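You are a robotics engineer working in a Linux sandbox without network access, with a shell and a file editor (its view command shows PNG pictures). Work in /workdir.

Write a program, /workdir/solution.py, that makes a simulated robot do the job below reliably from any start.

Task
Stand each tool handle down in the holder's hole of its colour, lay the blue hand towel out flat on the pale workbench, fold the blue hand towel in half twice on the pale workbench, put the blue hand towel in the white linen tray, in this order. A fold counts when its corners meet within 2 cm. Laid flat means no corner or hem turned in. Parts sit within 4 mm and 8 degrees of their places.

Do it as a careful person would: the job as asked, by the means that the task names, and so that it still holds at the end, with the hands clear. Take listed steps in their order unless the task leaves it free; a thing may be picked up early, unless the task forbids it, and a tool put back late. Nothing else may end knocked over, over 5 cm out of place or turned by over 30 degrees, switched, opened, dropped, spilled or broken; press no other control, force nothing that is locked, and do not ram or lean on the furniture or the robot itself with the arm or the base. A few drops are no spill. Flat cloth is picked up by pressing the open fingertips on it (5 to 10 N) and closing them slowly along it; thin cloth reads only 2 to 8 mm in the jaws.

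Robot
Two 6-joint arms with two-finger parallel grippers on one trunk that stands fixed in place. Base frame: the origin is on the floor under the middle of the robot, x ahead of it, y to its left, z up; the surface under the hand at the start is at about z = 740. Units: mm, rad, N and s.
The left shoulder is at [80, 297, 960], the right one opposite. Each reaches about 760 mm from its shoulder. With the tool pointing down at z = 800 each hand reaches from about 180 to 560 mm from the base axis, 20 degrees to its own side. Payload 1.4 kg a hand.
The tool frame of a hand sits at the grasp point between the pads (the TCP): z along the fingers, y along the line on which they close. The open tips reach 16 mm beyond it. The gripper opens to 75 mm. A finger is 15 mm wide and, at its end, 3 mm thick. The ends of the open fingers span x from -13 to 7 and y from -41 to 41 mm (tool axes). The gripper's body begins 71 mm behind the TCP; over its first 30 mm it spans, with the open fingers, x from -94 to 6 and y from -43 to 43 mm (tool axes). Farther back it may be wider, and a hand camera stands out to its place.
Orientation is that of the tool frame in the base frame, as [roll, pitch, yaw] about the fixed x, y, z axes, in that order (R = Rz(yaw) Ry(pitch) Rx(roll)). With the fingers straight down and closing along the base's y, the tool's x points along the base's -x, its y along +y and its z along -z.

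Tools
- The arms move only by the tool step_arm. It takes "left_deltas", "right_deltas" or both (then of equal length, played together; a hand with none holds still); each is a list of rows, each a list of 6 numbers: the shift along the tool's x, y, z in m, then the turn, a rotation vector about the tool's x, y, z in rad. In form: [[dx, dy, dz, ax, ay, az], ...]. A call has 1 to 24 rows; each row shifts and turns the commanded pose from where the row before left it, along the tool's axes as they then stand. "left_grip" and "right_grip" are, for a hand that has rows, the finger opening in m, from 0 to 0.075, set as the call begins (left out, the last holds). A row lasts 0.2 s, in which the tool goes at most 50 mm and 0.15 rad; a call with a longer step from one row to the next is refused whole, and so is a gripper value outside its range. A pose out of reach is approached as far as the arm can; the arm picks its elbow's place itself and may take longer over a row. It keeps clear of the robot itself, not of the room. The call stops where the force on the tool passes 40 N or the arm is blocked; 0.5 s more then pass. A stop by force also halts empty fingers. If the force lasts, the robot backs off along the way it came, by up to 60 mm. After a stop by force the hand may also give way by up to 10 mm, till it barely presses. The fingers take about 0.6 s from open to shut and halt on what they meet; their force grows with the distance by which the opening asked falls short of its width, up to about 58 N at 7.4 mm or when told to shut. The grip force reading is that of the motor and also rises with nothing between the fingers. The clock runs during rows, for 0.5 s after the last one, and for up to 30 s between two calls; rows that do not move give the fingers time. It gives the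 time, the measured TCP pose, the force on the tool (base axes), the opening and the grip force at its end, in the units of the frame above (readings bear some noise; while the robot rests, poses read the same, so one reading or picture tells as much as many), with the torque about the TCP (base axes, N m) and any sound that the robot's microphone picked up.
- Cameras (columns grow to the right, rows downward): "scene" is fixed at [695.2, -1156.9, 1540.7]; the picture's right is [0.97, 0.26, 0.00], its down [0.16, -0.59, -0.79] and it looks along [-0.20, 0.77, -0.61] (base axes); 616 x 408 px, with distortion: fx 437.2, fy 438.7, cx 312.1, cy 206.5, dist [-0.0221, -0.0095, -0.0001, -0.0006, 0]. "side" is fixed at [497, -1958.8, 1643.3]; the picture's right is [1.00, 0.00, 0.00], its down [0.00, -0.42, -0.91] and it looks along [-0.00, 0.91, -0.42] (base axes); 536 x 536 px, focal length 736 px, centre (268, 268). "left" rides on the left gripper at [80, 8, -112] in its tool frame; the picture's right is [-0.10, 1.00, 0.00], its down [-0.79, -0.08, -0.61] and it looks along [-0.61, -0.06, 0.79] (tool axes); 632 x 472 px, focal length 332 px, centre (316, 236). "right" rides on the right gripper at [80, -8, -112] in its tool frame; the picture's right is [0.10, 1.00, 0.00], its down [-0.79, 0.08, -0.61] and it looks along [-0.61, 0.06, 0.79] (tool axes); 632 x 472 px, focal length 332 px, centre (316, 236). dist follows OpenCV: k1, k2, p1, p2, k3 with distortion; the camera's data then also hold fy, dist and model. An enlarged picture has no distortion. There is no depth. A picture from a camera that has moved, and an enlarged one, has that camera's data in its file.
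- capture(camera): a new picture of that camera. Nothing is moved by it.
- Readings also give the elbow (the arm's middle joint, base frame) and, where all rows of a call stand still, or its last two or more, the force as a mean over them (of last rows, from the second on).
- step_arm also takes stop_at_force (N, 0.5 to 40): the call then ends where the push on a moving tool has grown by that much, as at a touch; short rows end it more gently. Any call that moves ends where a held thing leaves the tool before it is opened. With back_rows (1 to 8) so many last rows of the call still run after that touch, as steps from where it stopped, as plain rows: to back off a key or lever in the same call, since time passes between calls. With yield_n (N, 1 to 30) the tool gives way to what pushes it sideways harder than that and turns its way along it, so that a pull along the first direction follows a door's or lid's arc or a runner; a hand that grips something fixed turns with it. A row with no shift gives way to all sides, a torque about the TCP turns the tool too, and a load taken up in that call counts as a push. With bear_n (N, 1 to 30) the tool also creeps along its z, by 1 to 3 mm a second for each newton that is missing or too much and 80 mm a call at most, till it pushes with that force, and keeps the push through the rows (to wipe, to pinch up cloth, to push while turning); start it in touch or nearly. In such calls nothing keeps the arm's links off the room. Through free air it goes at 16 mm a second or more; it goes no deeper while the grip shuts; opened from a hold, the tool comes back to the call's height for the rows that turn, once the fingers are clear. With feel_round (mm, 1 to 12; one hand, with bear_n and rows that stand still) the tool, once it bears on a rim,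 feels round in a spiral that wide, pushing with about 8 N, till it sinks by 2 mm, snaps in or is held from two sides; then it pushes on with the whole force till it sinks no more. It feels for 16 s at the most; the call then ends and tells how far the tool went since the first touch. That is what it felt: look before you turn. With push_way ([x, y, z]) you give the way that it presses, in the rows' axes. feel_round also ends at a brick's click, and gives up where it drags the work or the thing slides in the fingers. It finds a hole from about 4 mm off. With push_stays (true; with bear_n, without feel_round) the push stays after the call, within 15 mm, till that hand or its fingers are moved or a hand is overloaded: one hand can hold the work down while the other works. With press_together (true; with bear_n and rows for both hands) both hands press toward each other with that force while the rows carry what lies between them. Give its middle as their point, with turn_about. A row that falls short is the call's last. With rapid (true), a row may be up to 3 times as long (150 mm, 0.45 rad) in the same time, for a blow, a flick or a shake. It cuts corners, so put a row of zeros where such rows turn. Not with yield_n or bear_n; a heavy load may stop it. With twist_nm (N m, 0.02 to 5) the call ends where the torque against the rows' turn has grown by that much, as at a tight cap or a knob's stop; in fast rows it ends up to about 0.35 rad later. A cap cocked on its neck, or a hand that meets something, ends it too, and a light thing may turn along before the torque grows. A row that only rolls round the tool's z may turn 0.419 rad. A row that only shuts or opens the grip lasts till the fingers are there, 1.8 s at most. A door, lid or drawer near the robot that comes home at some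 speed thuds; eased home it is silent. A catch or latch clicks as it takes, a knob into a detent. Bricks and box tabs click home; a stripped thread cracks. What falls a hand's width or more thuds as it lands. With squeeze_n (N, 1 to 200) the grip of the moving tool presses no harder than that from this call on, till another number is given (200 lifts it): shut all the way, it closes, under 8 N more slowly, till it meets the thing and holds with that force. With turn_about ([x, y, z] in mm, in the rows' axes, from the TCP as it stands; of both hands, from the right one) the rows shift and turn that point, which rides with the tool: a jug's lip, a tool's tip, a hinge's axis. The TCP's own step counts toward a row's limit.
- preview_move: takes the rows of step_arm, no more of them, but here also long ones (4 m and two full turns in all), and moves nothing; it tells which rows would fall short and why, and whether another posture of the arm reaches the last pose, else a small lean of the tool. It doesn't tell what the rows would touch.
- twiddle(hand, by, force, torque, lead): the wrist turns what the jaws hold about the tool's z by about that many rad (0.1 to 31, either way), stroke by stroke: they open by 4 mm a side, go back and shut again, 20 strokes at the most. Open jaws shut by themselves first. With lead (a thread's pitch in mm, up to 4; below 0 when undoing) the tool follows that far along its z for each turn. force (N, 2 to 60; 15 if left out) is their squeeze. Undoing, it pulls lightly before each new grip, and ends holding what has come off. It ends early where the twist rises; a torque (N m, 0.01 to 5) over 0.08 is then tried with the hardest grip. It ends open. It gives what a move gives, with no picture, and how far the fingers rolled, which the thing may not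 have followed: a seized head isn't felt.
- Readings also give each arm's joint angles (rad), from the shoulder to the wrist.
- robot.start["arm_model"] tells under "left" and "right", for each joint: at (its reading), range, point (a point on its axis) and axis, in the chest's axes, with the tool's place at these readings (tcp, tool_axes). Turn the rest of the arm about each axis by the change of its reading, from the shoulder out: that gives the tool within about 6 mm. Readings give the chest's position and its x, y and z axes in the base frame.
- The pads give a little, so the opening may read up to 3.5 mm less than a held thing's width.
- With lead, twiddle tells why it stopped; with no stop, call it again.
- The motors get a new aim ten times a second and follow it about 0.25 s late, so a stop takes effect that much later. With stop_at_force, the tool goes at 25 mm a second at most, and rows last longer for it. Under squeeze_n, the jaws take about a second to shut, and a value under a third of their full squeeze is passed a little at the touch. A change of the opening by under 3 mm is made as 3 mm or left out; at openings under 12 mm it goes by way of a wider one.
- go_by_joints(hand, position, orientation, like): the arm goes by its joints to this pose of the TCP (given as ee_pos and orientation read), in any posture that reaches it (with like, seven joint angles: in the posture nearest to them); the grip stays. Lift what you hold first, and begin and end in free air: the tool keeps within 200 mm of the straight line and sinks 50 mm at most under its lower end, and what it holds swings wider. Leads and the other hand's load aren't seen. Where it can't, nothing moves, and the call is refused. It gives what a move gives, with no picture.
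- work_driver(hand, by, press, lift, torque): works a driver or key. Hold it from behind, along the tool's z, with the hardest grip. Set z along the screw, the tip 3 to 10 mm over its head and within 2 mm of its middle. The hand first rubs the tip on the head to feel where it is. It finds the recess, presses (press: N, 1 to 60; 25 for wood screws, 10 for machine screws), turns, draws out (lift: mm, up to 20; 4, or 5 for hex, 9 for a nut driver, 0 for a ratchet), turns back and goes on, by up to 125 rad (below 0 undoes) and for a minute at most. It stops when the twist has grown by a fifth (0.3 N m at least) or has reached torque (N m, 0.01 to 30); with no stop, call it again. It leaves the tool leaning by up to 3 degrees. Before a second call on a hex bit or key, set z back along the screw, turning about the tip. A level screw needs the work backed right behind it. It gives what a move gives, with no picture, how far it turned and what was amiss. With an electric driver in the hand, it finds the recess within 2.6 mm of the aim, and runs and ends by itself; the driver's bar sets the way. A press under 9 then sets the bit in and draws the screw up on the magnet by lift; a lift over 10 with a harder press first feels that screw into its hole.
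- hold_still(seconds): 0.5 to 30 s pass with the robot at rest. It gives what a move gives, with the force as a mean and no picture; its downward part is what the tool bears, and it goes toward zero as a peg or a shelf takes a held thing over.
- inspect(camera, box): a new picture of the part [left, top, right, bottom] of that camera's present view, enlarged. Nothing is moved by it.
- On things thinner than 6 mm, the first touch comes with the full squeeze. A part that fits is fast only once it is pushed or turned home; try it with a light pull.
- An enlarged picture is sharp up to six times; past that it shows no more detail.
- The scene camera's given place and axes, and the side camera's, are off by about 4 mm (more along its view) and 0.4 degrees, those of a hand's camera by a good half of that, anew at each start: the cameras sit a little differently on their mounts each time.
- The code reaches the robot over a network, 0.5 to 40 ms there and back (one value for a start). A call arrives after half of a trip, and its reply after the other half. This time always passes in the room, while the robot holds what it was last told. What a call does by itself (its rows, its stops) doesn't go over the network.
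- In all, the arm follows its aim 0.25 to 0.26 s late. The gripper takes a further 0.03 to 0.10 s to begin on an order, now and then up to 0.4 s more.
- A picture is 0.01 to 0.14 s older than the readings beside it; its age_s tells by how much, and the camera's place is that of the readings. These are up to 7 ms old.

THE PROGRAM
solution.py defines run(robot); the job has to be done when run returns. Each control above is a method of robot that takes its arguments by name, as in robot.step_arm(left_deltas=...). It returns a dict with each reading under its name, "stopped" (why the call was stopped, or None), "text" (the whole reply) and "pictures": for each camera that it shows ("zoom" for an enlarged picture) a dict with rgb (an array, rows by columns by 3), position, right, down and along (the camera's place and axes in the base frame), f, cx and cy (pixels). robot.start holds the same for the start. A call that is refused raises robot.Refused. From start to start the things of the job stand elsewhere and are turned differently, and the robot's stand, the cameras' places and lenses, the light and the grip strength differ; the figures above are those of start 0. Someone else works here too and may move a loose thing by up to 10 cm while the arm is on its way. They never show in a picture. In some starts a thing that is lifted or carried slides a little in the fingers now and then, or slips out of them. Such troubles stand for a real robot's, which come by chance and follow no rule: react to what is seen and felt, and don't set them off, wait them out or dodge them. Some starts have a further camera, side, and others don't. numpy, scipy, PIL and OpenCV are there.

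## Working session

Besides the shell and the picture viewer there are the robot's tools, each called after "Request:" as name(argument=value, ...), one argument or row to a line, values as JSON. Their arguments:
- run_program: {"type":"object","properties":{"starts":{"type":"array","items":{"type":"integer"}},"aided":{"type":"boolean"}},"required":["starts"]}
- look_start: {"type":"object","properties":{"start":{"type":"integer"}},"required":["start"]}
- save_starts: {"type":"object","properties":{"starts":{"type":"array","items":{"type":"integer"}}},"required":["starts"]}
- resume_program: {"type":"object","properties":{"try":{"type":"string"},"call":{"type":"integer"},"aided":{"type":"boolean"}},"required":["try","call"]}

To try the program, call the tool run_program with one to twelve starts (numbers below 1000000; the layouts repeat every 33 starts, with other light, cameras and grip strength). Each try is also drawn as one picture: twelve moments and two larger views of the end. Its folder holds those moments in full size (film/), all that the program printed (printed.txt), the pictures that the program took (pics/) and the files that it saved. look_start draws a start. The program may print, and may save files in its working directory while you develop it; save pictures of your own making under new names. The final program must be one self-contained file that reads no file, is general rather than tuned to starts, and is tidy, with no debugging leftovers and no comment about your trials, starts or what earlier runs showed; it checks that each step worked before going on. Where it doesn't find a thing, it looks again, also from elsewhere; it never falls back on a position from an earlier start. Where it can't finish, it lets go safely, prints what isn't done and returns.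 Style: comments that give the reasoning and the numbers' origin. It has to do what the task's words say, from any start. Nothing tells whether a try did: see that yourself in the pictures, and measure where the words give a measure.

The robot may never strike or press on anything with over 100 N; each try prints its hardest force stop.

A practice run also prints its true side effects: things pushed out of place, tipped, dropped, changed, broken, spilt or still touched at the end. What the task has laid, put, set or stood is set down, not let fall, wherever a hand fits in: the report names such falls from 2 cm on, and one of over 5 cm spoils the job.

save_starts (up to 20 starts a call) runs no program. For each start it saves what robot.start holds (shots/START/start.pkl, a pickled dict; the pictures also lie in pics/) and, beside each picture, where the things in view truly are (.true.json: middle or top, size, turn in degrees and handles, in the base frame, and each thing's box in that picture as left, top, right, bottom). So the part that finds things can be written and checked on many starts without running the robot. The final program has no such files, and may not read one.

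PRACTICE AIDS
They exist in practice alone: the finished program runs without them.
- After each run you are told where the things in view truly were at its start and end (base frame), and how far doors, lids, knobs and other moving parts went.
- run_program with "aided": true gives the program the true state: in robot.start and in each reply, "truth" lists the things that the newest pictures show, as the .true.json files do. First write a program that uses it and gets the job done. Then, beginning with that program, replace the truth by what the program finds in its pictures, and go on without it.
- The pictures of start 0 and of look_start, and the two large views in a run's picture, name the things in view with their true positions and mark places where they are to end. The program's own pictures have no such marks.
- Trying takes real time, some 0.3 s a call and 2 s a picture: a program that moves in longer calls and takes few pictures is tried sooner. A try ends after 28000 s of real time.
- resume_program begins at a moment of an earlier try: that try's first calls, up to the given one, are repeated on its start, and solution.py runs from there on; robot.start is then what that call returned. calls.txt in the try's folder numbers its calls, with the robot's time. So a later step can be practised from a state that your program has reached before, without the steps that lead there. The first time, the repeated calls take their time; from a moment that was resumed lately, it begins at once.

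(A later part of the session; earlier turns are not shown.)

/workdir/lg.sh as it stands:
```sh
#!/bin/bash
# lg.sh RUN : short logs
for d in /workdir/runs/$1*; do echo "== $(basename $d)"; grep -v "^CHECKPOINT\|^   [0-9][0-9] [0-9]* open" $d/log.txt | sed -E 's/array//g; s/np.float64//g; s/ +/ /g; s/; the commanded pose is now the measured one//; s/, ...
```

```bash
cd /workdir && ./lg.sh 128 170 | grep -v " taken \|^ *tray\| preview \|calibrated\|^LAY\|open 0.3\|open 0.9\|open 1.0" ; cat runs/128*/log.txt | grep "^LAY" | sort -s -k2,2 | sed -E 's/ +/ /g; s/\[ /[/g; s/ n [0-9]+$//'
```

```text
== 128_start504
edge 228.0 limit 135.10315678329735 tray (([ 422. , -485.6]), 6.952957630157471)
 take [(([387., 39.]), -16, -90.0, 4), (([ 288., -190.]), -14, 90.0, 4)]
 fingers 31.2@10/30.9@10 25.2@10/24.9@10 19.0@11/18.6@10 13.0@11/10.5@11 3.4@10/3.4@11
 held [2.2, 2.8]
 take [(([477., 71.]), 1, -90.0, 4), (([ 480., -192.]), 1, 90.0, 4)]
 fingers 30.8@8/31.2@9 25.1@8/24.8@10 19.5@10/19.2@10 13.0@9/12.7@10 2.1@11/1.5@11
 held [2.1, 1.5]
 156 laid [-11 -4 0] [-2 -9 1] pitch [-10, 13] elbow [1.75, 0.57] F [2, 4]
 168 [[252, -78], [497, -238], [503, -245], [248, -88]] open 0.51 top 756.0 pairs 11 9 spread 301
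 aim left along 0.4 inward 5.5
 take [(([485., 12.]), -32, -90.0, 4)]
 fingers 30.9@7 25.5@9 18.8@9 13.0@10 2.0@10
 held [2.0]
 aim right along -0.0 inward 2.0
 take [(([ 384., -148.]), -32, 90.0, 18)]
 fingers 37.0@22 30.7@23 25.1@23 18.2@23 11.8@24 3.5@24
 held [3.4]
 take [(([377., 5.]), -7, -90.0, 13), (([ 381., -179.]), -8, 90.0, 13)]
 fingers 30.7@9/30.7@10 24.5@10/24.6@9 19.3@10/19.5@10 13.2@10/12.0@10 4.1@10/4.1@10
 held [2.2, 3.2]
PRINT the towel: no short hem lies free
 take [(([251., 27.]), -7, -90.0, 18), (([ 244., -147.]), 0, 90.0, 18)]
 fingers 30.9@10/30.7@11 24.8@11/24.4@11 19.2@11/19.3@11 13.0@12/12.0@10 2.2@9/2.9@11
 held [2.2, 2.9]
 take [(([343., 116.]), -32, -90.0, 4), (([ 243., -138.]), -2, 90.0, 4)]
 fingers 30.9@11/30.8@11 25.3@10/24.8@10 19.5@10/18.9@10 13.3@10/11.9@10 3.6@11/2.8@11
 held [3.5, 2.7]
 449 [[439, 78], [350, 101], [369, -173], [334, -167, 750]] open 0.4 top 781.0 pairs 267 275 spread 275
 take [(([246., 99.]), 8, -90.0, 4), (([ 239., -205.]), 13, 90.0, 4)]
 fingers 31.1@10/31.2@10 25.1@10/25.2@11 19.3@11/19.0@10 11.3@11/12.3@10 2.7@11/7.6@10
 held [2.4, 3.5]
PRINT EXC RuntimeError('enough') [('main', 2015), ('run', 1692), ('s2', 1979)]
== 128_start505
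edge 172.5 limit 181.1566662210859 tray (([ 420.4, -531. ]), 7.853313446044922)
 take [(([334., 123.]), -31, -90.0, 4), (([ 249., -122.]), -9, 90.0, 4)]
 fingers 31.1@11/31.4@11 25.2@11/25.2@11 18.8@10/19.0@11 13.2@13/12.9@11 2.0@10/3.4@11
 held [2.0, 2.2]
 take [(([461., 117.]), 1, -90.0, 4), (([ 463., -144.]), 1, 90.0, 4)]
 fingers 30.8@9/31.1@9 25.2@10/23.0@9 18.5@10/19.0@10 12.6@10/13.4@11 2.2@10/2.2@11
 held [2.2, 2.2]
 153 laid [-9 3 -2] [-15 2 0] pitch [-10, 12] elbow [1.76, 0.77] F [3, 8]
 165 [[244, -32], [494, -184], [484, -195], [236, -38]] open 0.51 top 756.0 pairs 10 15 spread 296
 aim left along -2.0 inward 5.5
 take [(([466., 56.]), -32, -90.0, 18)]
 fingers 31.1@8 25.2@9 19.3@10 12.6@10 0.0@9
 fingers 30.5@9 24.9@9 19.3@9 12.9@10 1.7@10
 held [1.7]
 aim right along -3.0 inward 3.0
 take [(([ 365., -101.]), -32, 90.0, 4)]
 ! 214 ['stopped in row 2 (right hand): the held thing left the tool']
 ! 217 ["right hand out of reach, approached as far as the arm can: row 1 (row 1: the arm would meet the robot's body; short by 0.0 mm and 0.0 rad)"]
 ! 218 ["right hand out of reach, approached as far as the arm can: row 1 (row 1: the arm would meet the robot's body; short by 0.0 mm and 0.0 rad)"]
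 ! 219 ["right hand out of reach, approached as far as the arm can: row 1 (row 1: the arm would meet the robot's body; short by 1.0 mm and 0.0 rad)"]
 ! 220 ["right hand out of reach, approached as far as the arm can: row 1 (row 1: the arm would meet the robot's body; short by 0.0 mm and 0.0 rad)"]
 ! 221 ["right hand out of reach, approached as far as the arm can: row 1 (row 1: the arm would meet the robot's body; short by 1.0 mm and 0.0 rad)"]
 ! 222 ["right hand out of reach, approached as far as the arm can: row 1 (row 1: the arm would meet the robot's body; short by 0.0 mm and 0.0 rad)"]
 ! 223 ["right hand out of reach, approached as far as the arm can: row 1 (row 1: the arm would meet the robot's body; short by 1.0 mm and 0.0 rad)"]
 ! 224 ["right hand out of reach, approached as far as the arm can: row 1 (row 1: the arm would meet the robot's body; short by 0.0 mm and 0.0 rad)"]
 fingers 34.7@21 29.1@10 23.0@12 19.3@13 12.9@13 2.2@15
 ! 233 ["right hand out of reach, approached as far as the arm can: row 2 (row 2: the arm would meet the robot's body; short by 0.0 mm and 0.0 rad)"]
 ! 234 ["right hand out of reach, approached as far as the arm can: row 1 (row 1: the arm would meet the robot's body; short by 1.0 mm and 0.0 rad)"]
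 ! 235 ["right hand out of reach, approached as far as the arm can: row 1 (row 1: the arm would meet the robot's body; short by 0.0 mm and 0.0 rad)"]
 ! 244 ["right hand out of reach, approached as far as the arm can: row 5 (row 5: the arm would meet the robot's body; short by 0.0 mm and 0.0 rad)"]
 ! 245 ["right hand out of reach, approached as far as the arm can: row 1 (row 1: the arm would meet the robot's body; short by 1.0 mm and 0.0 rad)"]
 ! 246 ["right hand out of reach, approached as far as the arm can: row 1 (row 1: the arm would meet the robot's body; short by 0.0 mm and 0.0 rad)"]
 ! 247 ["right hand out of reach, approached as far as the arm can: row 1 (row 1: the arm would meet the robot's body; short by 2.0 mm and 0.0 rad)"]
 ! 248 ["right hand out of reach, approached as far as the arm can: row 1 (row 1: the arm would meet the robot's body; short by 0.0 mm and 0.0 rad)"]
 ! 249 ["right hand out of reach, approached as far as the arm can: row 1 (row 1: the arm would meet the robot's body; short by 3.0 mm and 0.0 rad)"]
 ! 250 ["right hand out of reach, approached as far as the arm can: row 1 (row 1: the arm would meet the robot's body; short by 0.0 mm and 0.0 rad)"]
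 ! 251 ["right hand out of reach, approached as far as the arm can: row 1 (row 1: the arm would meet the robot's body; short by 2.0 mm and 0.0 rad)"]
 ! 252 ["right hand out of reach, approached as far as the arm can: row 1 (row 1: the arm would meet the robot's body; short by 0.0 mm and 0.0 rad)", 'stopped in row 2 (r
 ! 254 ["right hand out of reach, approached as far as the arm can: row 2 (row 2: the arm would meet the robot's body; short by 0.0 mm and 0.0 rad)"]
 ! 255 ["right hand out of reach, approached as far as the arm can: row 1 (row 1: the arm would meet the robot's body; short by 2.0 mm and 0.0 rad)"]
 ! 256 ["right hand out of reach, approached as far as the arm can: row 1 (row 1: the arm would meet the robot's body; short by 0.0 mm and 0.0 rad)"]
 fingers 36.4@16 31.1@16 25.5@16 19.3@0 12.9@10 4.8@12
 ! 263 ["right hand out of reach, approached as far as the arm can: row 6 (row 6: the arm would meet the robot's body; short by 0.0 mm and 0.0 rad)"]
 ! 264 ["right hand out of reach, approached as far as the arm can: row 1 (row 1: the arm would meet the robot's body; short by 1.0 mm and 0.0 rad)"]
 ! 265 ["right hand out of reach, approached as far as the arm can: row 2 (row 2: the arm would meet the robot's body; short by 0.0 mm and 0.0 rad)"]
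 ! 266 ["right hand out of reach, approached as far as the arm can: row 1 (row 1: the arm would meet the robot's body; short by 2.0 mm and 0.0 rad)"]
 ! 267 ["right hand out of reach, approached as far as the arm can: row 2 (row 2: the arm would meet the robot's body; short by 0.0 mm and 0.0 rad)"]
 ! 274 ["right hand out of reach, approached as far as the arm can: row 4 (row 4: the arm would meet the robot's body; short by 0.0 mm and 0.0 rad)"]
 ! 275 ["right hand out of reach, approached as far as the arm can: row 1 (row 1: the arm would meet the robot's body; short by 1.0 mm and 0.0 rad)"]
 ! 276 ["right hand out of reach, approached as far as the arm can: row 1 (row 1: the arm would meet the robot's body; short by 0.0 mm and 0.0 rad)"]
 ! 277 ["right hand out of reach, approached as far as the arm can: row 1 (row 1: the arm would meet the robot's body; short by 0.0 mm and 0.0 rad)"]
 ! 278 ["right hand out of reach, approached as far as the arm can: row 1 (row 1: the arm would meet the robot's body; short by 0.0 mm and 0.0 rad)"]
 ! 279 ["right hand out of reach, approached as far as the arm can: row 1 (row 1: the arm would meet the robot's body; short by 0.0 mm and 0.0 rad)"]
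 ! 280 ["right hand out of reach, approached as far as the arm can: row 1 (row 1: the arm would meet the robot's body; short by 0.0 mm and 0.0 rad)"]
 ! 281 ["right hand out of reach, approached as far as the arm can: row 1 (row 1: the arm would meet the robot's body; short by 1.0 mm and 0.0 rad)"]
 ! 282 ["right hand out of reach, approached as far as the arm can: row 1 (row 1: the arm would meet the robot's body; short by 0.0 mm and 0.0 rad)"]
 ! 283 ["right hand out of reach, approached as far as the arm can: row 1 (row 1: the arm would meet the robot's body; short by 1.0 mm and 0.0 rad)"]
 ! 284 ["right hand out of reach, approached as far as the arm can: row 1 (row 1: the arm would meet the robot's body; short by 0.0 mm and 0.0 rad)"]
 ! 285 ["right hand out of reach, approached as far as the arm can: row 1 (row 1: the arm would meet the robot's body; short by 2.0 mm and 0.0 rad)"]
 ! 286 ["right hand out of reach, approached as far as the arm can: row 1 (row 1: the arm would meet the robot's body; short by 0.0 mm and 0.0 rad)", 'stops so far: 1', '
 fingers 37.2@15 30.8@14 24.4@13 19.0@14 12.9@15 2.0@3
 held [2.0]
PRINT the towel: the fingers keep missing the cloth, or a layer of it
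 301 [[241, -7], [464, -186], [437, -193], [253, -39]] open 0.48 top 766.0 pairs 34 28 spread 286
 aim left along 1.1 inward 1.5
 take [(([472., 49.]), -40, -90.0, 18)]
 fingers 30.8@8 25.2@8 18.8@10 12.9@10 4.8@11
 held [2.0]
 aim right along -0.0 inward 1.0
 take [(([354., -91.]), -40, 90.0, 13)]
 fingers 37.0@22 31.1@23 24.1@24 17.4@25 12.0@25 4.8@24
 held [4.2]
 take [(([387., 53.]), -10, -90.0, 8), (([ 381., -139.]), -5, 90.0, 18)]
 fingers 30.8@9/30.8@10 24.4@9/24.4@10 17.4@10/18.5@12 11.2@10/12.6@12 4.8@11/5.3@11
 held [3.1, 2.5]
 take [(([224., 79.]), -7, -90.0, 13), (([ 233., -114.]), 5, 90.0, 13)]
 ! 500 ['right hand out of reach, approached as far as the arm can: row 1 (row 1: the arm would meet the other arm; short by 8.0 mm and 0.017 rad)', 'stops so far: 1']
 fingers 30.8@11/30.5@11 25.2@12/24.6@11 19.3@11/19.3@11 12.6@10/13.2@12 5.3@11/4.8@12
 held [2.2, 2.5]
 ! 520 ['left hand out of reach, approached as far as the arm can: row 17 (row 17: the arm would meet the other arm; short by 9.0 mm and 0.035 rad)', 'the right forearm l
 ! 521 ["right hand out of reach, approached as far as the arm can: row 1 (row 1: the arm can't take that pose from this posture; short by 0.0 mm and 0.07 rad)", 'the lef
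PRINT EXC RuntimeError('enough') [('main', 2015), ('run', 1692), ('s2', 1979)]
== 128_start508
edge 172.5 limit 188.43776494152706 tray (([ 438.5, -396.8]), -6.3904876708984375)
 take [(([312., 99.]), -28, -90.0, 8), (([ 252., -130.]), -5, 90.0, 4)]
 fingers 31.1@11/31.1@11 25.0@11/25.0@10 18.7@11/18.7@11 12.4@11/13.3@11 2.0@11/4.5@11
 held [1.8, 2.3]
 take [(([465., 126.]), 1, -90.0, -16), (([ 466., -137.]), 1, 90.0, 8)]
 fingers 31.3@9/30.4@9 24.5@9/23.0@10 16.9@10/17.5@11 13.1@10/12.8@10 2.2@10/2.2@10
 held [2.2, 2.2]
 ! 150 ['left hand out of reach, approached as far as the arm can: row 14 (row 14: the arm would meet the other arm; short by 8.0 mm and 0.0 rad)']
 ! 151 ['left hand out of reach, approached as far as the arm can: row 1 (row 1: the arm would meet the other arm; short by 13.0 mm and 0.017 rad)']
 ! 152 ['left hand out of reach, approached as far as the arm can: row 2 (row 2: the arm would meet the other arm; short by 8.0 mm and 0.017 rad)']
PRINT the towel: out of reach
 ! 153 ['left hand out of reach, approached as far as the arm can: row 4 (row 4: the arm would meet the other arm; short by 20.0 mm and 0.087 rad)', 'right hand out of re
 ! 154 ['left hand out of reach, approached as far as the arm can: row 1 (row 1: the arm would meet the other arm; short by 13.0 mm and 0.105 rad)', 'right hand out of re
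 ! 155 ['right hand out of reach, approached as far as the arm can: row 1 (row 1: the arm would meet the other arm; short by 19.0 mm and 0.035 rad)']
 ! 157 ['stops so far: 1', 'stopped in row 3 (left hand): the arm was blocked (arm near the other arm)']
 take [(([287., -17.]), 45, -90.0, 4), (([ 495., -169.]), 52, 82.0, 4)]
 fingers 30.8@9/30.6@10 25.0@11/23.2@9 19.1@10/17.6@10 13.0@10/11.9@10 5.2@11/2.9@10
 held [2.3, 2.7]
 take [(([465., 130.]), -1, -90.0, -24), (([ 461., -134.]), -1, 90.0, 13)]
 fingers 31.1@7/31.1@9 25.0@9/22.9@10 19.4@9/17.3@10 12.2@10/11.5@11 2.0@11/2.7@11
 held [2.0, 2.7]
 ! 263 ['left hand out of reach, approached as far as the arm can: row 13 (row 13: the arm would meet the other arm; short by 18.0 mm and 0.035 rad)', 'stops so far: 1']
 ! 264 ['left hand out of reach, approached as far as the arm can: row 1 (row 1: the arm would meet the other arm; short by 13.0 mm and 0.035 rad)', 'stops so far: 1']
 ! 265 ['left hand out of reach, approached as far as the arm can: row 2 (row 2: the arm would meet the other arm; short by 17.0 mm and 0.035 rad)', 'stops so far: 1']
PRINT the towel: out of reach
 ! 266 ['left hand out of reach, approached as far as the arm can: row 3 (row 3: the arm would meet the other arm; short by 24.0 mm and 0.105 rad)', 'right hand out of re
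 ! 267 ['left hand out of reach, approached as far as the arm can: row 1 (row 1: the arm would meet the other arm; short by 11.0 mm and 0.122 rad)', 'right hand out of re
 ! 268 ['right hand out of reach, approached as far as the arm can: row 1 (row 1: the arm would meet the other arm; short by 22.0 mm and 0.052 rad)', 'stops so far: 1']
 ! 270 ['left hand out of reach, approached as far as the arm can: row 2 (row 2: the arm would meet the other arm; short by 9.0 mm and 0.0 rad)', 'right hand out of reach
 take [(([253., -17.]), 50, -90.0, -4), (([ 457., -178.]), 52, 82.0, 4)]
 ! 299 ['stops so far: 1', 'stopped in row 1 (left hand): the held thing left the tool']
 fingers 30.8@8/30.8@9 23.2@10/23.4@10 18.4@11/17.8@10 10.3@2/11.0@2 2.3@11/2.9@11
 held [2.3, 2.7]
 take [(([460., 132.]), 1, -90.0, 4), (([ 462., -133.]), 1, 90.0, 4)]
 fingers 31.1@8/31.3@8 25.4@9/24.7@10 18.5@11/17.5@10 11.2@10/11.5@9 2.5@10/2.9@11
 held [2.5, 2.7]
 373 laid [-3 1 0] [-5 -3 0] pitch [-10, 17] elbow [1.89, 0.75] F [2, 5]
PRINT EXC RuntimeError('enough') [('main', 2015), ('run', 1692), ('s2', 1979)]
== 128_start531
edge 178.5 limit 176.83971927698025 tray (([ 411.8, -397.4]), 5.511477470397949)
 take [(([317., 93.]), -26, -90.0, 4), (([ 277., -164.]), 14, 90.0, 4)]
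 fingers 31.3@11/31.3@11 25.4@9/24.7@10 19.1@10/18.4@12 13.1@11/13.1@11 3.6@10/3.8@11
 held [2.3, 2.3]
 take [(([461., 113.]), 0, -90.0, 4), (([ 461., -148.]), 0, 90.0, 4)]
 fingers 31.1@9/31.1@9 24.8@9/24.7@10 19.3@10/18.7@10 12.8@11/12.8@10 4.9@10/2.2@10
 held [2.3, 2.2]
 147 laid [-16 -10 0] [ -4 -14 0] pitch [-9, 13] elbow [1.83, 0.71] F [1, 8]
 159 [[238, -29], [488, -179], [497, -190], [237, -48]] open 0.52 top 759.0 pairs 19 14 spread 305
 aim left along -0.7 inward 5.0
 take [(([467., 59.]), -30, -90.0, 4)]
 fingers 29.2@9 23.2@9 17.6@9 11.5@10 2.3@10
 held [2.3]
 aim right along -0.0 inward 0.5
 take [(([ 373., -105.]), -30, 90.0, 24)]
 fingers 37.1@22 30.4@23 23.8@23 17.3@24 11.7@24 3.8@25
 fingers 37.1@23 30.2@23 26.3@24 17.5@24 11.5@24 4.0@23
 held [3.8]
 333 [[549, -144], [521, -161], [479, -176], [525, -143]] open 0.29 top 770.0 pairs 24 45 spread 77
 338 tray [[549, -144], [521, -161], [479, -176], [525, -143]] open 0.29 top 770.0 pairs 24 45 spread 77
 take [(([ 483., -177.]), 89, 270.0, 8)]
 fingers 37.3@16 30.6@16 25.2@17 18.7@16 13.3@17 2.2@17
 fingers 37.4@15 31.0@15 25.0@16 19.1@18 13.0@17 4.3@17
 fingers 37.4@17 28.4@17 24.7@18 19.1@18 12.8@17 0.0@17
 held [0.0]
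PRINT the towel: the fingers keep missing the cloth, or a layer of it
 437 [[529, -156], [503, -161, 752], [478, -173], [502, -167]] open 0.27 top 781.0 pairs 29 29 spread 54
 442 tray [[529, -156], [503, -161, 752], [478, -173], [502, -167]] open 0.27 top 781.0 pairs 29 29 spread 54
 take [(([ 446., -182.]), 78, 270.0, 8)]
 ! 452 ['stopped in row 2 (right hand): the held thing left the tool']
 ! 456 ['stopped in row 1 (right hand): the held thing left the tool']
 fingers 38.0@16 29.5@9 25.9@3 17.5@9 11.9@14 4.1@16
 fingers 36.7@16 31.0@16 26.3@17 17.5@17 11.5@18 2.5@17
 fingers 37.3@16 31.3@18 24.8@17 19.3@17 13.3@18 0.0@16
 held [0.0]
PRINT the towel: the fingers keep missing the cloth, or a layer of it
 541 [[537, -108], [515, -121], [487, -149, 752], [511, -149]] open 0.24 top 782.0 pairs 49 40 spread 65
 546 tray [[537, -108], [515, -121], [487, -149, 752], [511, -149]] open 0.24 top 782.0 pairs 49 40 spread 65
 take [(([ 415., -181.]), 75, 270.0, 8)]
 ! 559 ['stopped in row 1 (right hand): the held thing left the tool']
 fingers 35.8@16 29.0@2 24.8@9 18.9@14 12.8@16 6.3@17
 fingers 36.5@17 31.1@18 23.2@18 17.3@17 11.3@17 2.9@17
 fingers 37.8@17 29.3@17 24.8@18 19.3@17 13.3@16 0.0@16
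 held [0.0]
PRINT the towel: the fingers keep missing the cloth, or a layer of it
PRINT EXC RuntimeError('enough') [('main', 2015), ('run', 1692), ('s2', 1979)]
== 128_start534
edge 186.0 limit 184.42332389590217 tray (([ 439.5, -526.4]), -5.343055725097656)
 take [(([334., 104.]), -20, -90.0, 4), (([ 265., -150.]), -4, 90.0, 4)]
 fingers 31.0@10/31.0@11 24.8@10/25.1@10 18.5@11/18.5@11 12.9@11/13.2@10 2.3@11/2.3@11
 held [2.3, 2.3]
 take [(([462., 116.]), 0, -90.0, 4), (([ 461., -148.]), 0, 90.0, 4)]
 fingers 31.4@9/31.0@8 25.4@10/24.8@10 18.5@10/18.8@10 13.5@11/13.2@10 2.0@10/2.0@10
 held [2.0, 2.0]
 155 laid [-9 0 0] [-8 -6 0] pitch [-10, 13] elbow [1.82, 0.64] F [2, 5]
 167 [[238, -37], [491, -183], [491, -193], [233, -45]] open 0.51 top 758.0 pairs 9 10 spread 297
 aim left along 1.3 inward 3.5
 take [(([472., 63.]), -30, -90.0, 8)]
 fingers 31.4@8 25.1@9 18.5@10 13.2@10 5.0@10
 held [1.7]
 aim right along -1.4 inward 3.5
 take [(([378., -98.]), -30, 90.0, 18)]
 fingers 37.0@22 30.7@22 25.1@24 18.8@23 11.9@24 4.3@24
 held [4.3]
 take [(([377., 58.]), 3, -90.0, 13), (([ 374., -130.]), -2, 90.0, 13)]
 fingers 31.4@11/30.7@10 24.8@11/24.8@10 18.8@9/19.1@10 11.9@10/13.5@10 3.0@11/4.6@11
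 held [2.6, 3.0]
PRINT the towel: no short hem lies free
PRINT the towel: no short hem lies free
PRINT the towel: no short hem lies free
PRINT the towel: no short hem lies free
PRINT left over ['lay the towel out flat', 'fold the towel once', 'fold the towel twice', 'put the towel in the tray']
LAY high spread 14 x [-12 -7 -13] y [1 -1 -3] | hang x [20 23 36 43] z [6 7 21 29] wd 12
LAY high spread 201 x [-89 -1 -80] y [-135 23 -162] | hang x [34 -59 -48 34] z [11 1 1 5] wd 11
LAY high spread 65 x [-48 5 -6] y [-19 19 4] | hang x [8 17 33 43] z [48 18 17 35] wd 0
LAY high spread 257 x [-61 29 -20] y [-218 22 -217] | hang x [29 -108 -85 54] z [50 1 1 22] wd 3
LAY high spread 83 x [-28 -33 -75] y [-11 -21 -35] | hang x [10 -2 23 20] z [7 1 25 68] wd 8
LAY high spread 81 x [-26 -29 -75] y [-7 -14 -30] | hang x [16 1 28 18] z [2 1 13 60] wd 2
LAY high spread 172 x [-41 2 -43] y [-138 29 -135] | hang x [17 -101 -98 9] z [11 13 4 26] wd 6
LAY high spread 187 x [-25 15 -24] y [-157 26 -155] | hang x [22 -104 -88 14] z [10 9 5 24] wd 4
LAY hightaut spread 170 x [-97 0 -88] y [-106 18 -127] | hang x [38 -63 -55 33] z [21 1 1 26] wd 20
LAY hightaut spread 185 x [-102 -1 -93] y [-120 20 -141] | hang x [38 -59 -49 37] z [21 1 1 24] wd 19
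LAY hightaut spread 204 x [-72 21 -22] y [-166 16 -164] | hang x [45 -108 -89 57] z [45 2 1 17] wd 15
LAY hightaut spread 201 x [-76 2 -31] y [-159 26 -165] | hang x [38 -102 -93 56] z [54 8 3 22] wd 12
LAY hightaut spread 82 x [-30 -35 -76] y [-11 -24 -32] | hang x [25 22 21 23] z [15 2 38 79] wd 5
LAY hightaut spread 86 x [-28 -29 -80] y [-8 -14 -32] | hang x [17 0 31 23] z [4 1 16 66] wd 9
LAY hightaut spread 154 x [-42 7 -40] y [-116 30 -111] | hang x [18 -103 -92 14] z [2 8 7 17] wd 17
LAY hightaut spread 222 x [-17 30 -15] y [-198 19 -189] | hang x [20 -111 -91 13] z [13 9 4 26] wd 11
LAY low spread 53 x [-36 5 -42] y [0 4 -21] | hang x [6 14 15 17] z [22 7 9 23] wd 7
LAY low spread 196 x [-91 -1 -79] y [-133 20 -160] | hang x [12 35 35 9] z [31 1 4 21] wd 3
LAY low spread 83 x [-66 0 3] y [-25 26 -51] | hang x [-35 -41 -36 12] z [60 1 1 25] wd 3
LAY low spread 210 x [-54 12 -16] y [-161 25 -183] | hang x [-9 -24 -12 6] z [65 1 1 25] wd -4
LAY low spread 220 x [-55 30 -8] y [-179 19 -198] | hang x [-23 -19 9 -3] z [53 1 1 16] wd -1
LAY low spread 243 x [-78 31 -18] y [-200 17 -216] | hang x [-12 -14 15 5] z [51 1 1 15] wd -1
LAY low spread 227 x [-54 31 -19] y [-193 17 -204] | hang x [-14 -20 11 3] z [59 1 1 21] wd 1
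LAY low spread 80 x [-26 -32 -72] y [-7 -22 -36] | hang x [-10 -6 0 2] z [32 8 40 80] wd 7
LAY low spread 79 x [-26 -28 -73] y [-7 -16 -31] | hang x [3 1 5 2] z [27 1 31 77] wd 12
LAY low spread 79 x [-25 -28 -72] y [-3 -16 -32] | hang x [-3 -22 4 -8] z [18 1 21 69] wd 8
LAY low spread 79 x [-24 -28 -72] y [-1 -16 -32] | hang x [-6 -23 4 -1] z [17 1 21 69] wd 8
LAY low spread 77 x [-24 -28 -70] y [2 -16 -32] | hang x [-11 -27 1 -3] z [18 1 21 70] wd 3
LAY low spread 14 x [-13 -9 -2] y [-5 1 -6] | hang x [-24 -24 -16 -1] z [43 35 44 40] wd 1
LAY low spread 226 x [-3 42 -5] y [-212 7 -214] | hang x [3 -46 -5 -5] z [22 7 1 24] wd 0
LAY now spread 10 x [-10 -2 -5] y [1 -3 1] | hang x [-5 -4 14 27] z [28 26 28 31] wd -1
LAY now spread 192 x [-91 -1 -75] y [-127 22 -155] | hang x [19 16 16 17] z [25 1 5 17] wd 5
LAY now spread 192 x [-101 -3 -75] y [-118 26 -152] | hang x [18 16 13 16] z [29 1 6 18] wd 5
LAY now spread 192 x [-102 -5 -77] y [-117 25 -153] | hang x [12 19 15 13] z [33 1 6 17] wd 2
LAY now spread 199 x [-102 -4 -76] y [-123 25 -161] | hang x [11 19 15 10] z [34 1 6 18] wd 7
LAY now spread 205 x [-75 15 -31] y [-165 19 -171] | hang x [16 -39 -21 21] z [65 1 1 27] wd 3
LAY now spread 195 x [-76 9 -35] y [-153 20 -170] | hang x [15 -31 -21 21] z [64 7 1 26] wd 5
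LAY now spread 78 x [-27 -32 -71] y [-10 -22 -32] | hang x [-3 -4 3 7] z [27 11 42 82] wd 5
LAY now spread 82 x [-28 -29 -76] y [-9 -16 -31] | hang x [13 6 14 0] z [23 1 29 77] wd 1
LAY now spread 163 x [-51 1 -52] y [-126 26 -128] | hang x [6 -36 -26 3] z [22 1 1 27] wd 11
LAY now spread 192 x [-35 10 -35] y [-158 29 -158] | hang x [12 -39 -28 6] z [34 1 1 37] wd 0
LAY quick spread 67 x [-31 5 -31] y [-38 8 -49] | hang x [3 -28 -21 32] z [6 1 1 12] wd 3
LAY quick spread 185 x [-85 0 -73] y [-123 20 -150] | hang x [19 10 11 27] z [20 1 2 11] wd 2
LAY quick spread 123 x [-35 -2 0] y [-92 26 -75] | hang x [21 -66 -60 26] z [46 2 1 16] wd 0
LAY quick spread 220 x [-63 12 -14] y [-182 25 -183] | hang x [22 -41 -28 25] z [52 1 1 13] wd 7
LAY quick spread 83 x [-29 -32 -74] y [-12 -22 -37] | hang x [14 4 15 10] z [14 1 27 69] wd 6
LAY quick spread 82 x [-26 -29 -74] y [-11 -18 -35] | hang x [11 -11 19 14] z [11 1 17 66] wd 9
LAY quick spread 17 x [-16 -9 -1] y [-4 7 0] | hang x [-14 -16 7 17] z [16 9 20 19] wd -1
LAY quick spread 227 x [0 42 -1] y [-214 9 -212] | hang x [16 -68 -27 36] z [5 7 1 13] wd 5
LAY quickhigh spread 148 x [-77 3 -78] y [-103 12 -112] | hang x [17 -69 -59 37] z [9 1 1 21] wd 10
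LAY quickhigh spread 186 x [-82 2 -72] y [-127 20 -151] | hang x [38 -53 -48 34] z [15 1 1 18] wd 10
LAY quickhigh spread 184 x [-38 22 -4] y [-154 20 -139] | hang x [42 -125 -105 55] z [33 1 1 11] wd 4
LAY quickhigh spread 225 x [-67 13 -20] y [-185 25 -190] | hang x [39 -105 -95 48] z [53 3 1 22] wd -2
LAY quickhigh spread 84 x [-26 -32 -76] y [-9 -21 -35] | hang x [8 -9 24 23] z [4 1 17 63] wd 7
LAY quickhigh spread 83 x [-26 -29 -77] y [-9 -18 -32] | hang x [-2 -19 22 18] z [2 1 10 59] wd 12
LAY quickhigh spread 15 x [-15 -11 -7] y [-3 5 -1] | hang x [-11 -23 23 24] z [5 1 12 16] wd -2
LAY quickhigh spread 234 x [-8 42 -6] y [-217 12 -213] | hang x [19 -123 -96 11] z [4 8 3 18] wd 10
LAY taut spread 148 x [-99 1 -82] y [-84 13 -110] | hang x [9 12 15 14] z [18 1 2 21] wd 12
LAY taut spread 178 x [-102 -4 -89] y [-111 19 -137] | hang x [17 24 23 17] z [28 3 4 20] wd 14
LAY taut spread 172 x [-58 13 -12] y [-135 22 -142] | hang x [21 -55 -37 18] z [52 2 1 23] wd 12
LAY taut spread 204 x [-71 3 -24] y [-166 24 -166] | hang x [13 -35 -32 19] z [66 1 1 25] wd 12
LAY taut spread 81 x [-30 -31 -75] y [-10 -20 -31] | hang x [5 0 11 6] z [26 4 33 79] wd 6
LAY taut spread 81 x [-28 -30 -75] y [-9 -19 -31] | hang x [5 6 14 10] z [26 2 32 78] wd 10
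LAY taut spread 17 x [-16 -10 -6] y [-4 4 3] | hang x [-11 -15 3 5] z [26 16 28 28] wd 5
LAY taut spread 215 x [-19 26 -20] y [-185 24 -186] | hang x [10 -51 -27 8] z [24 9 2 29] wd 12
LAY taut spread 225 x [-7 40 -8] y [-217 3 -215] | hang x [1 -65 -25 16] z [23 8 1 27] wd 7
LAY taut spread 223 x [-8 40 -9] y [-221 -3 -220] | hang x [-1 -64 -24 21] z [18 9 1 24] wd 8
LAY taut spread 224 x [-17 39 -13] y [-212 -7 -223] | hang x [5 -61 -21 12] z [20 8 1 26] wd 15
```

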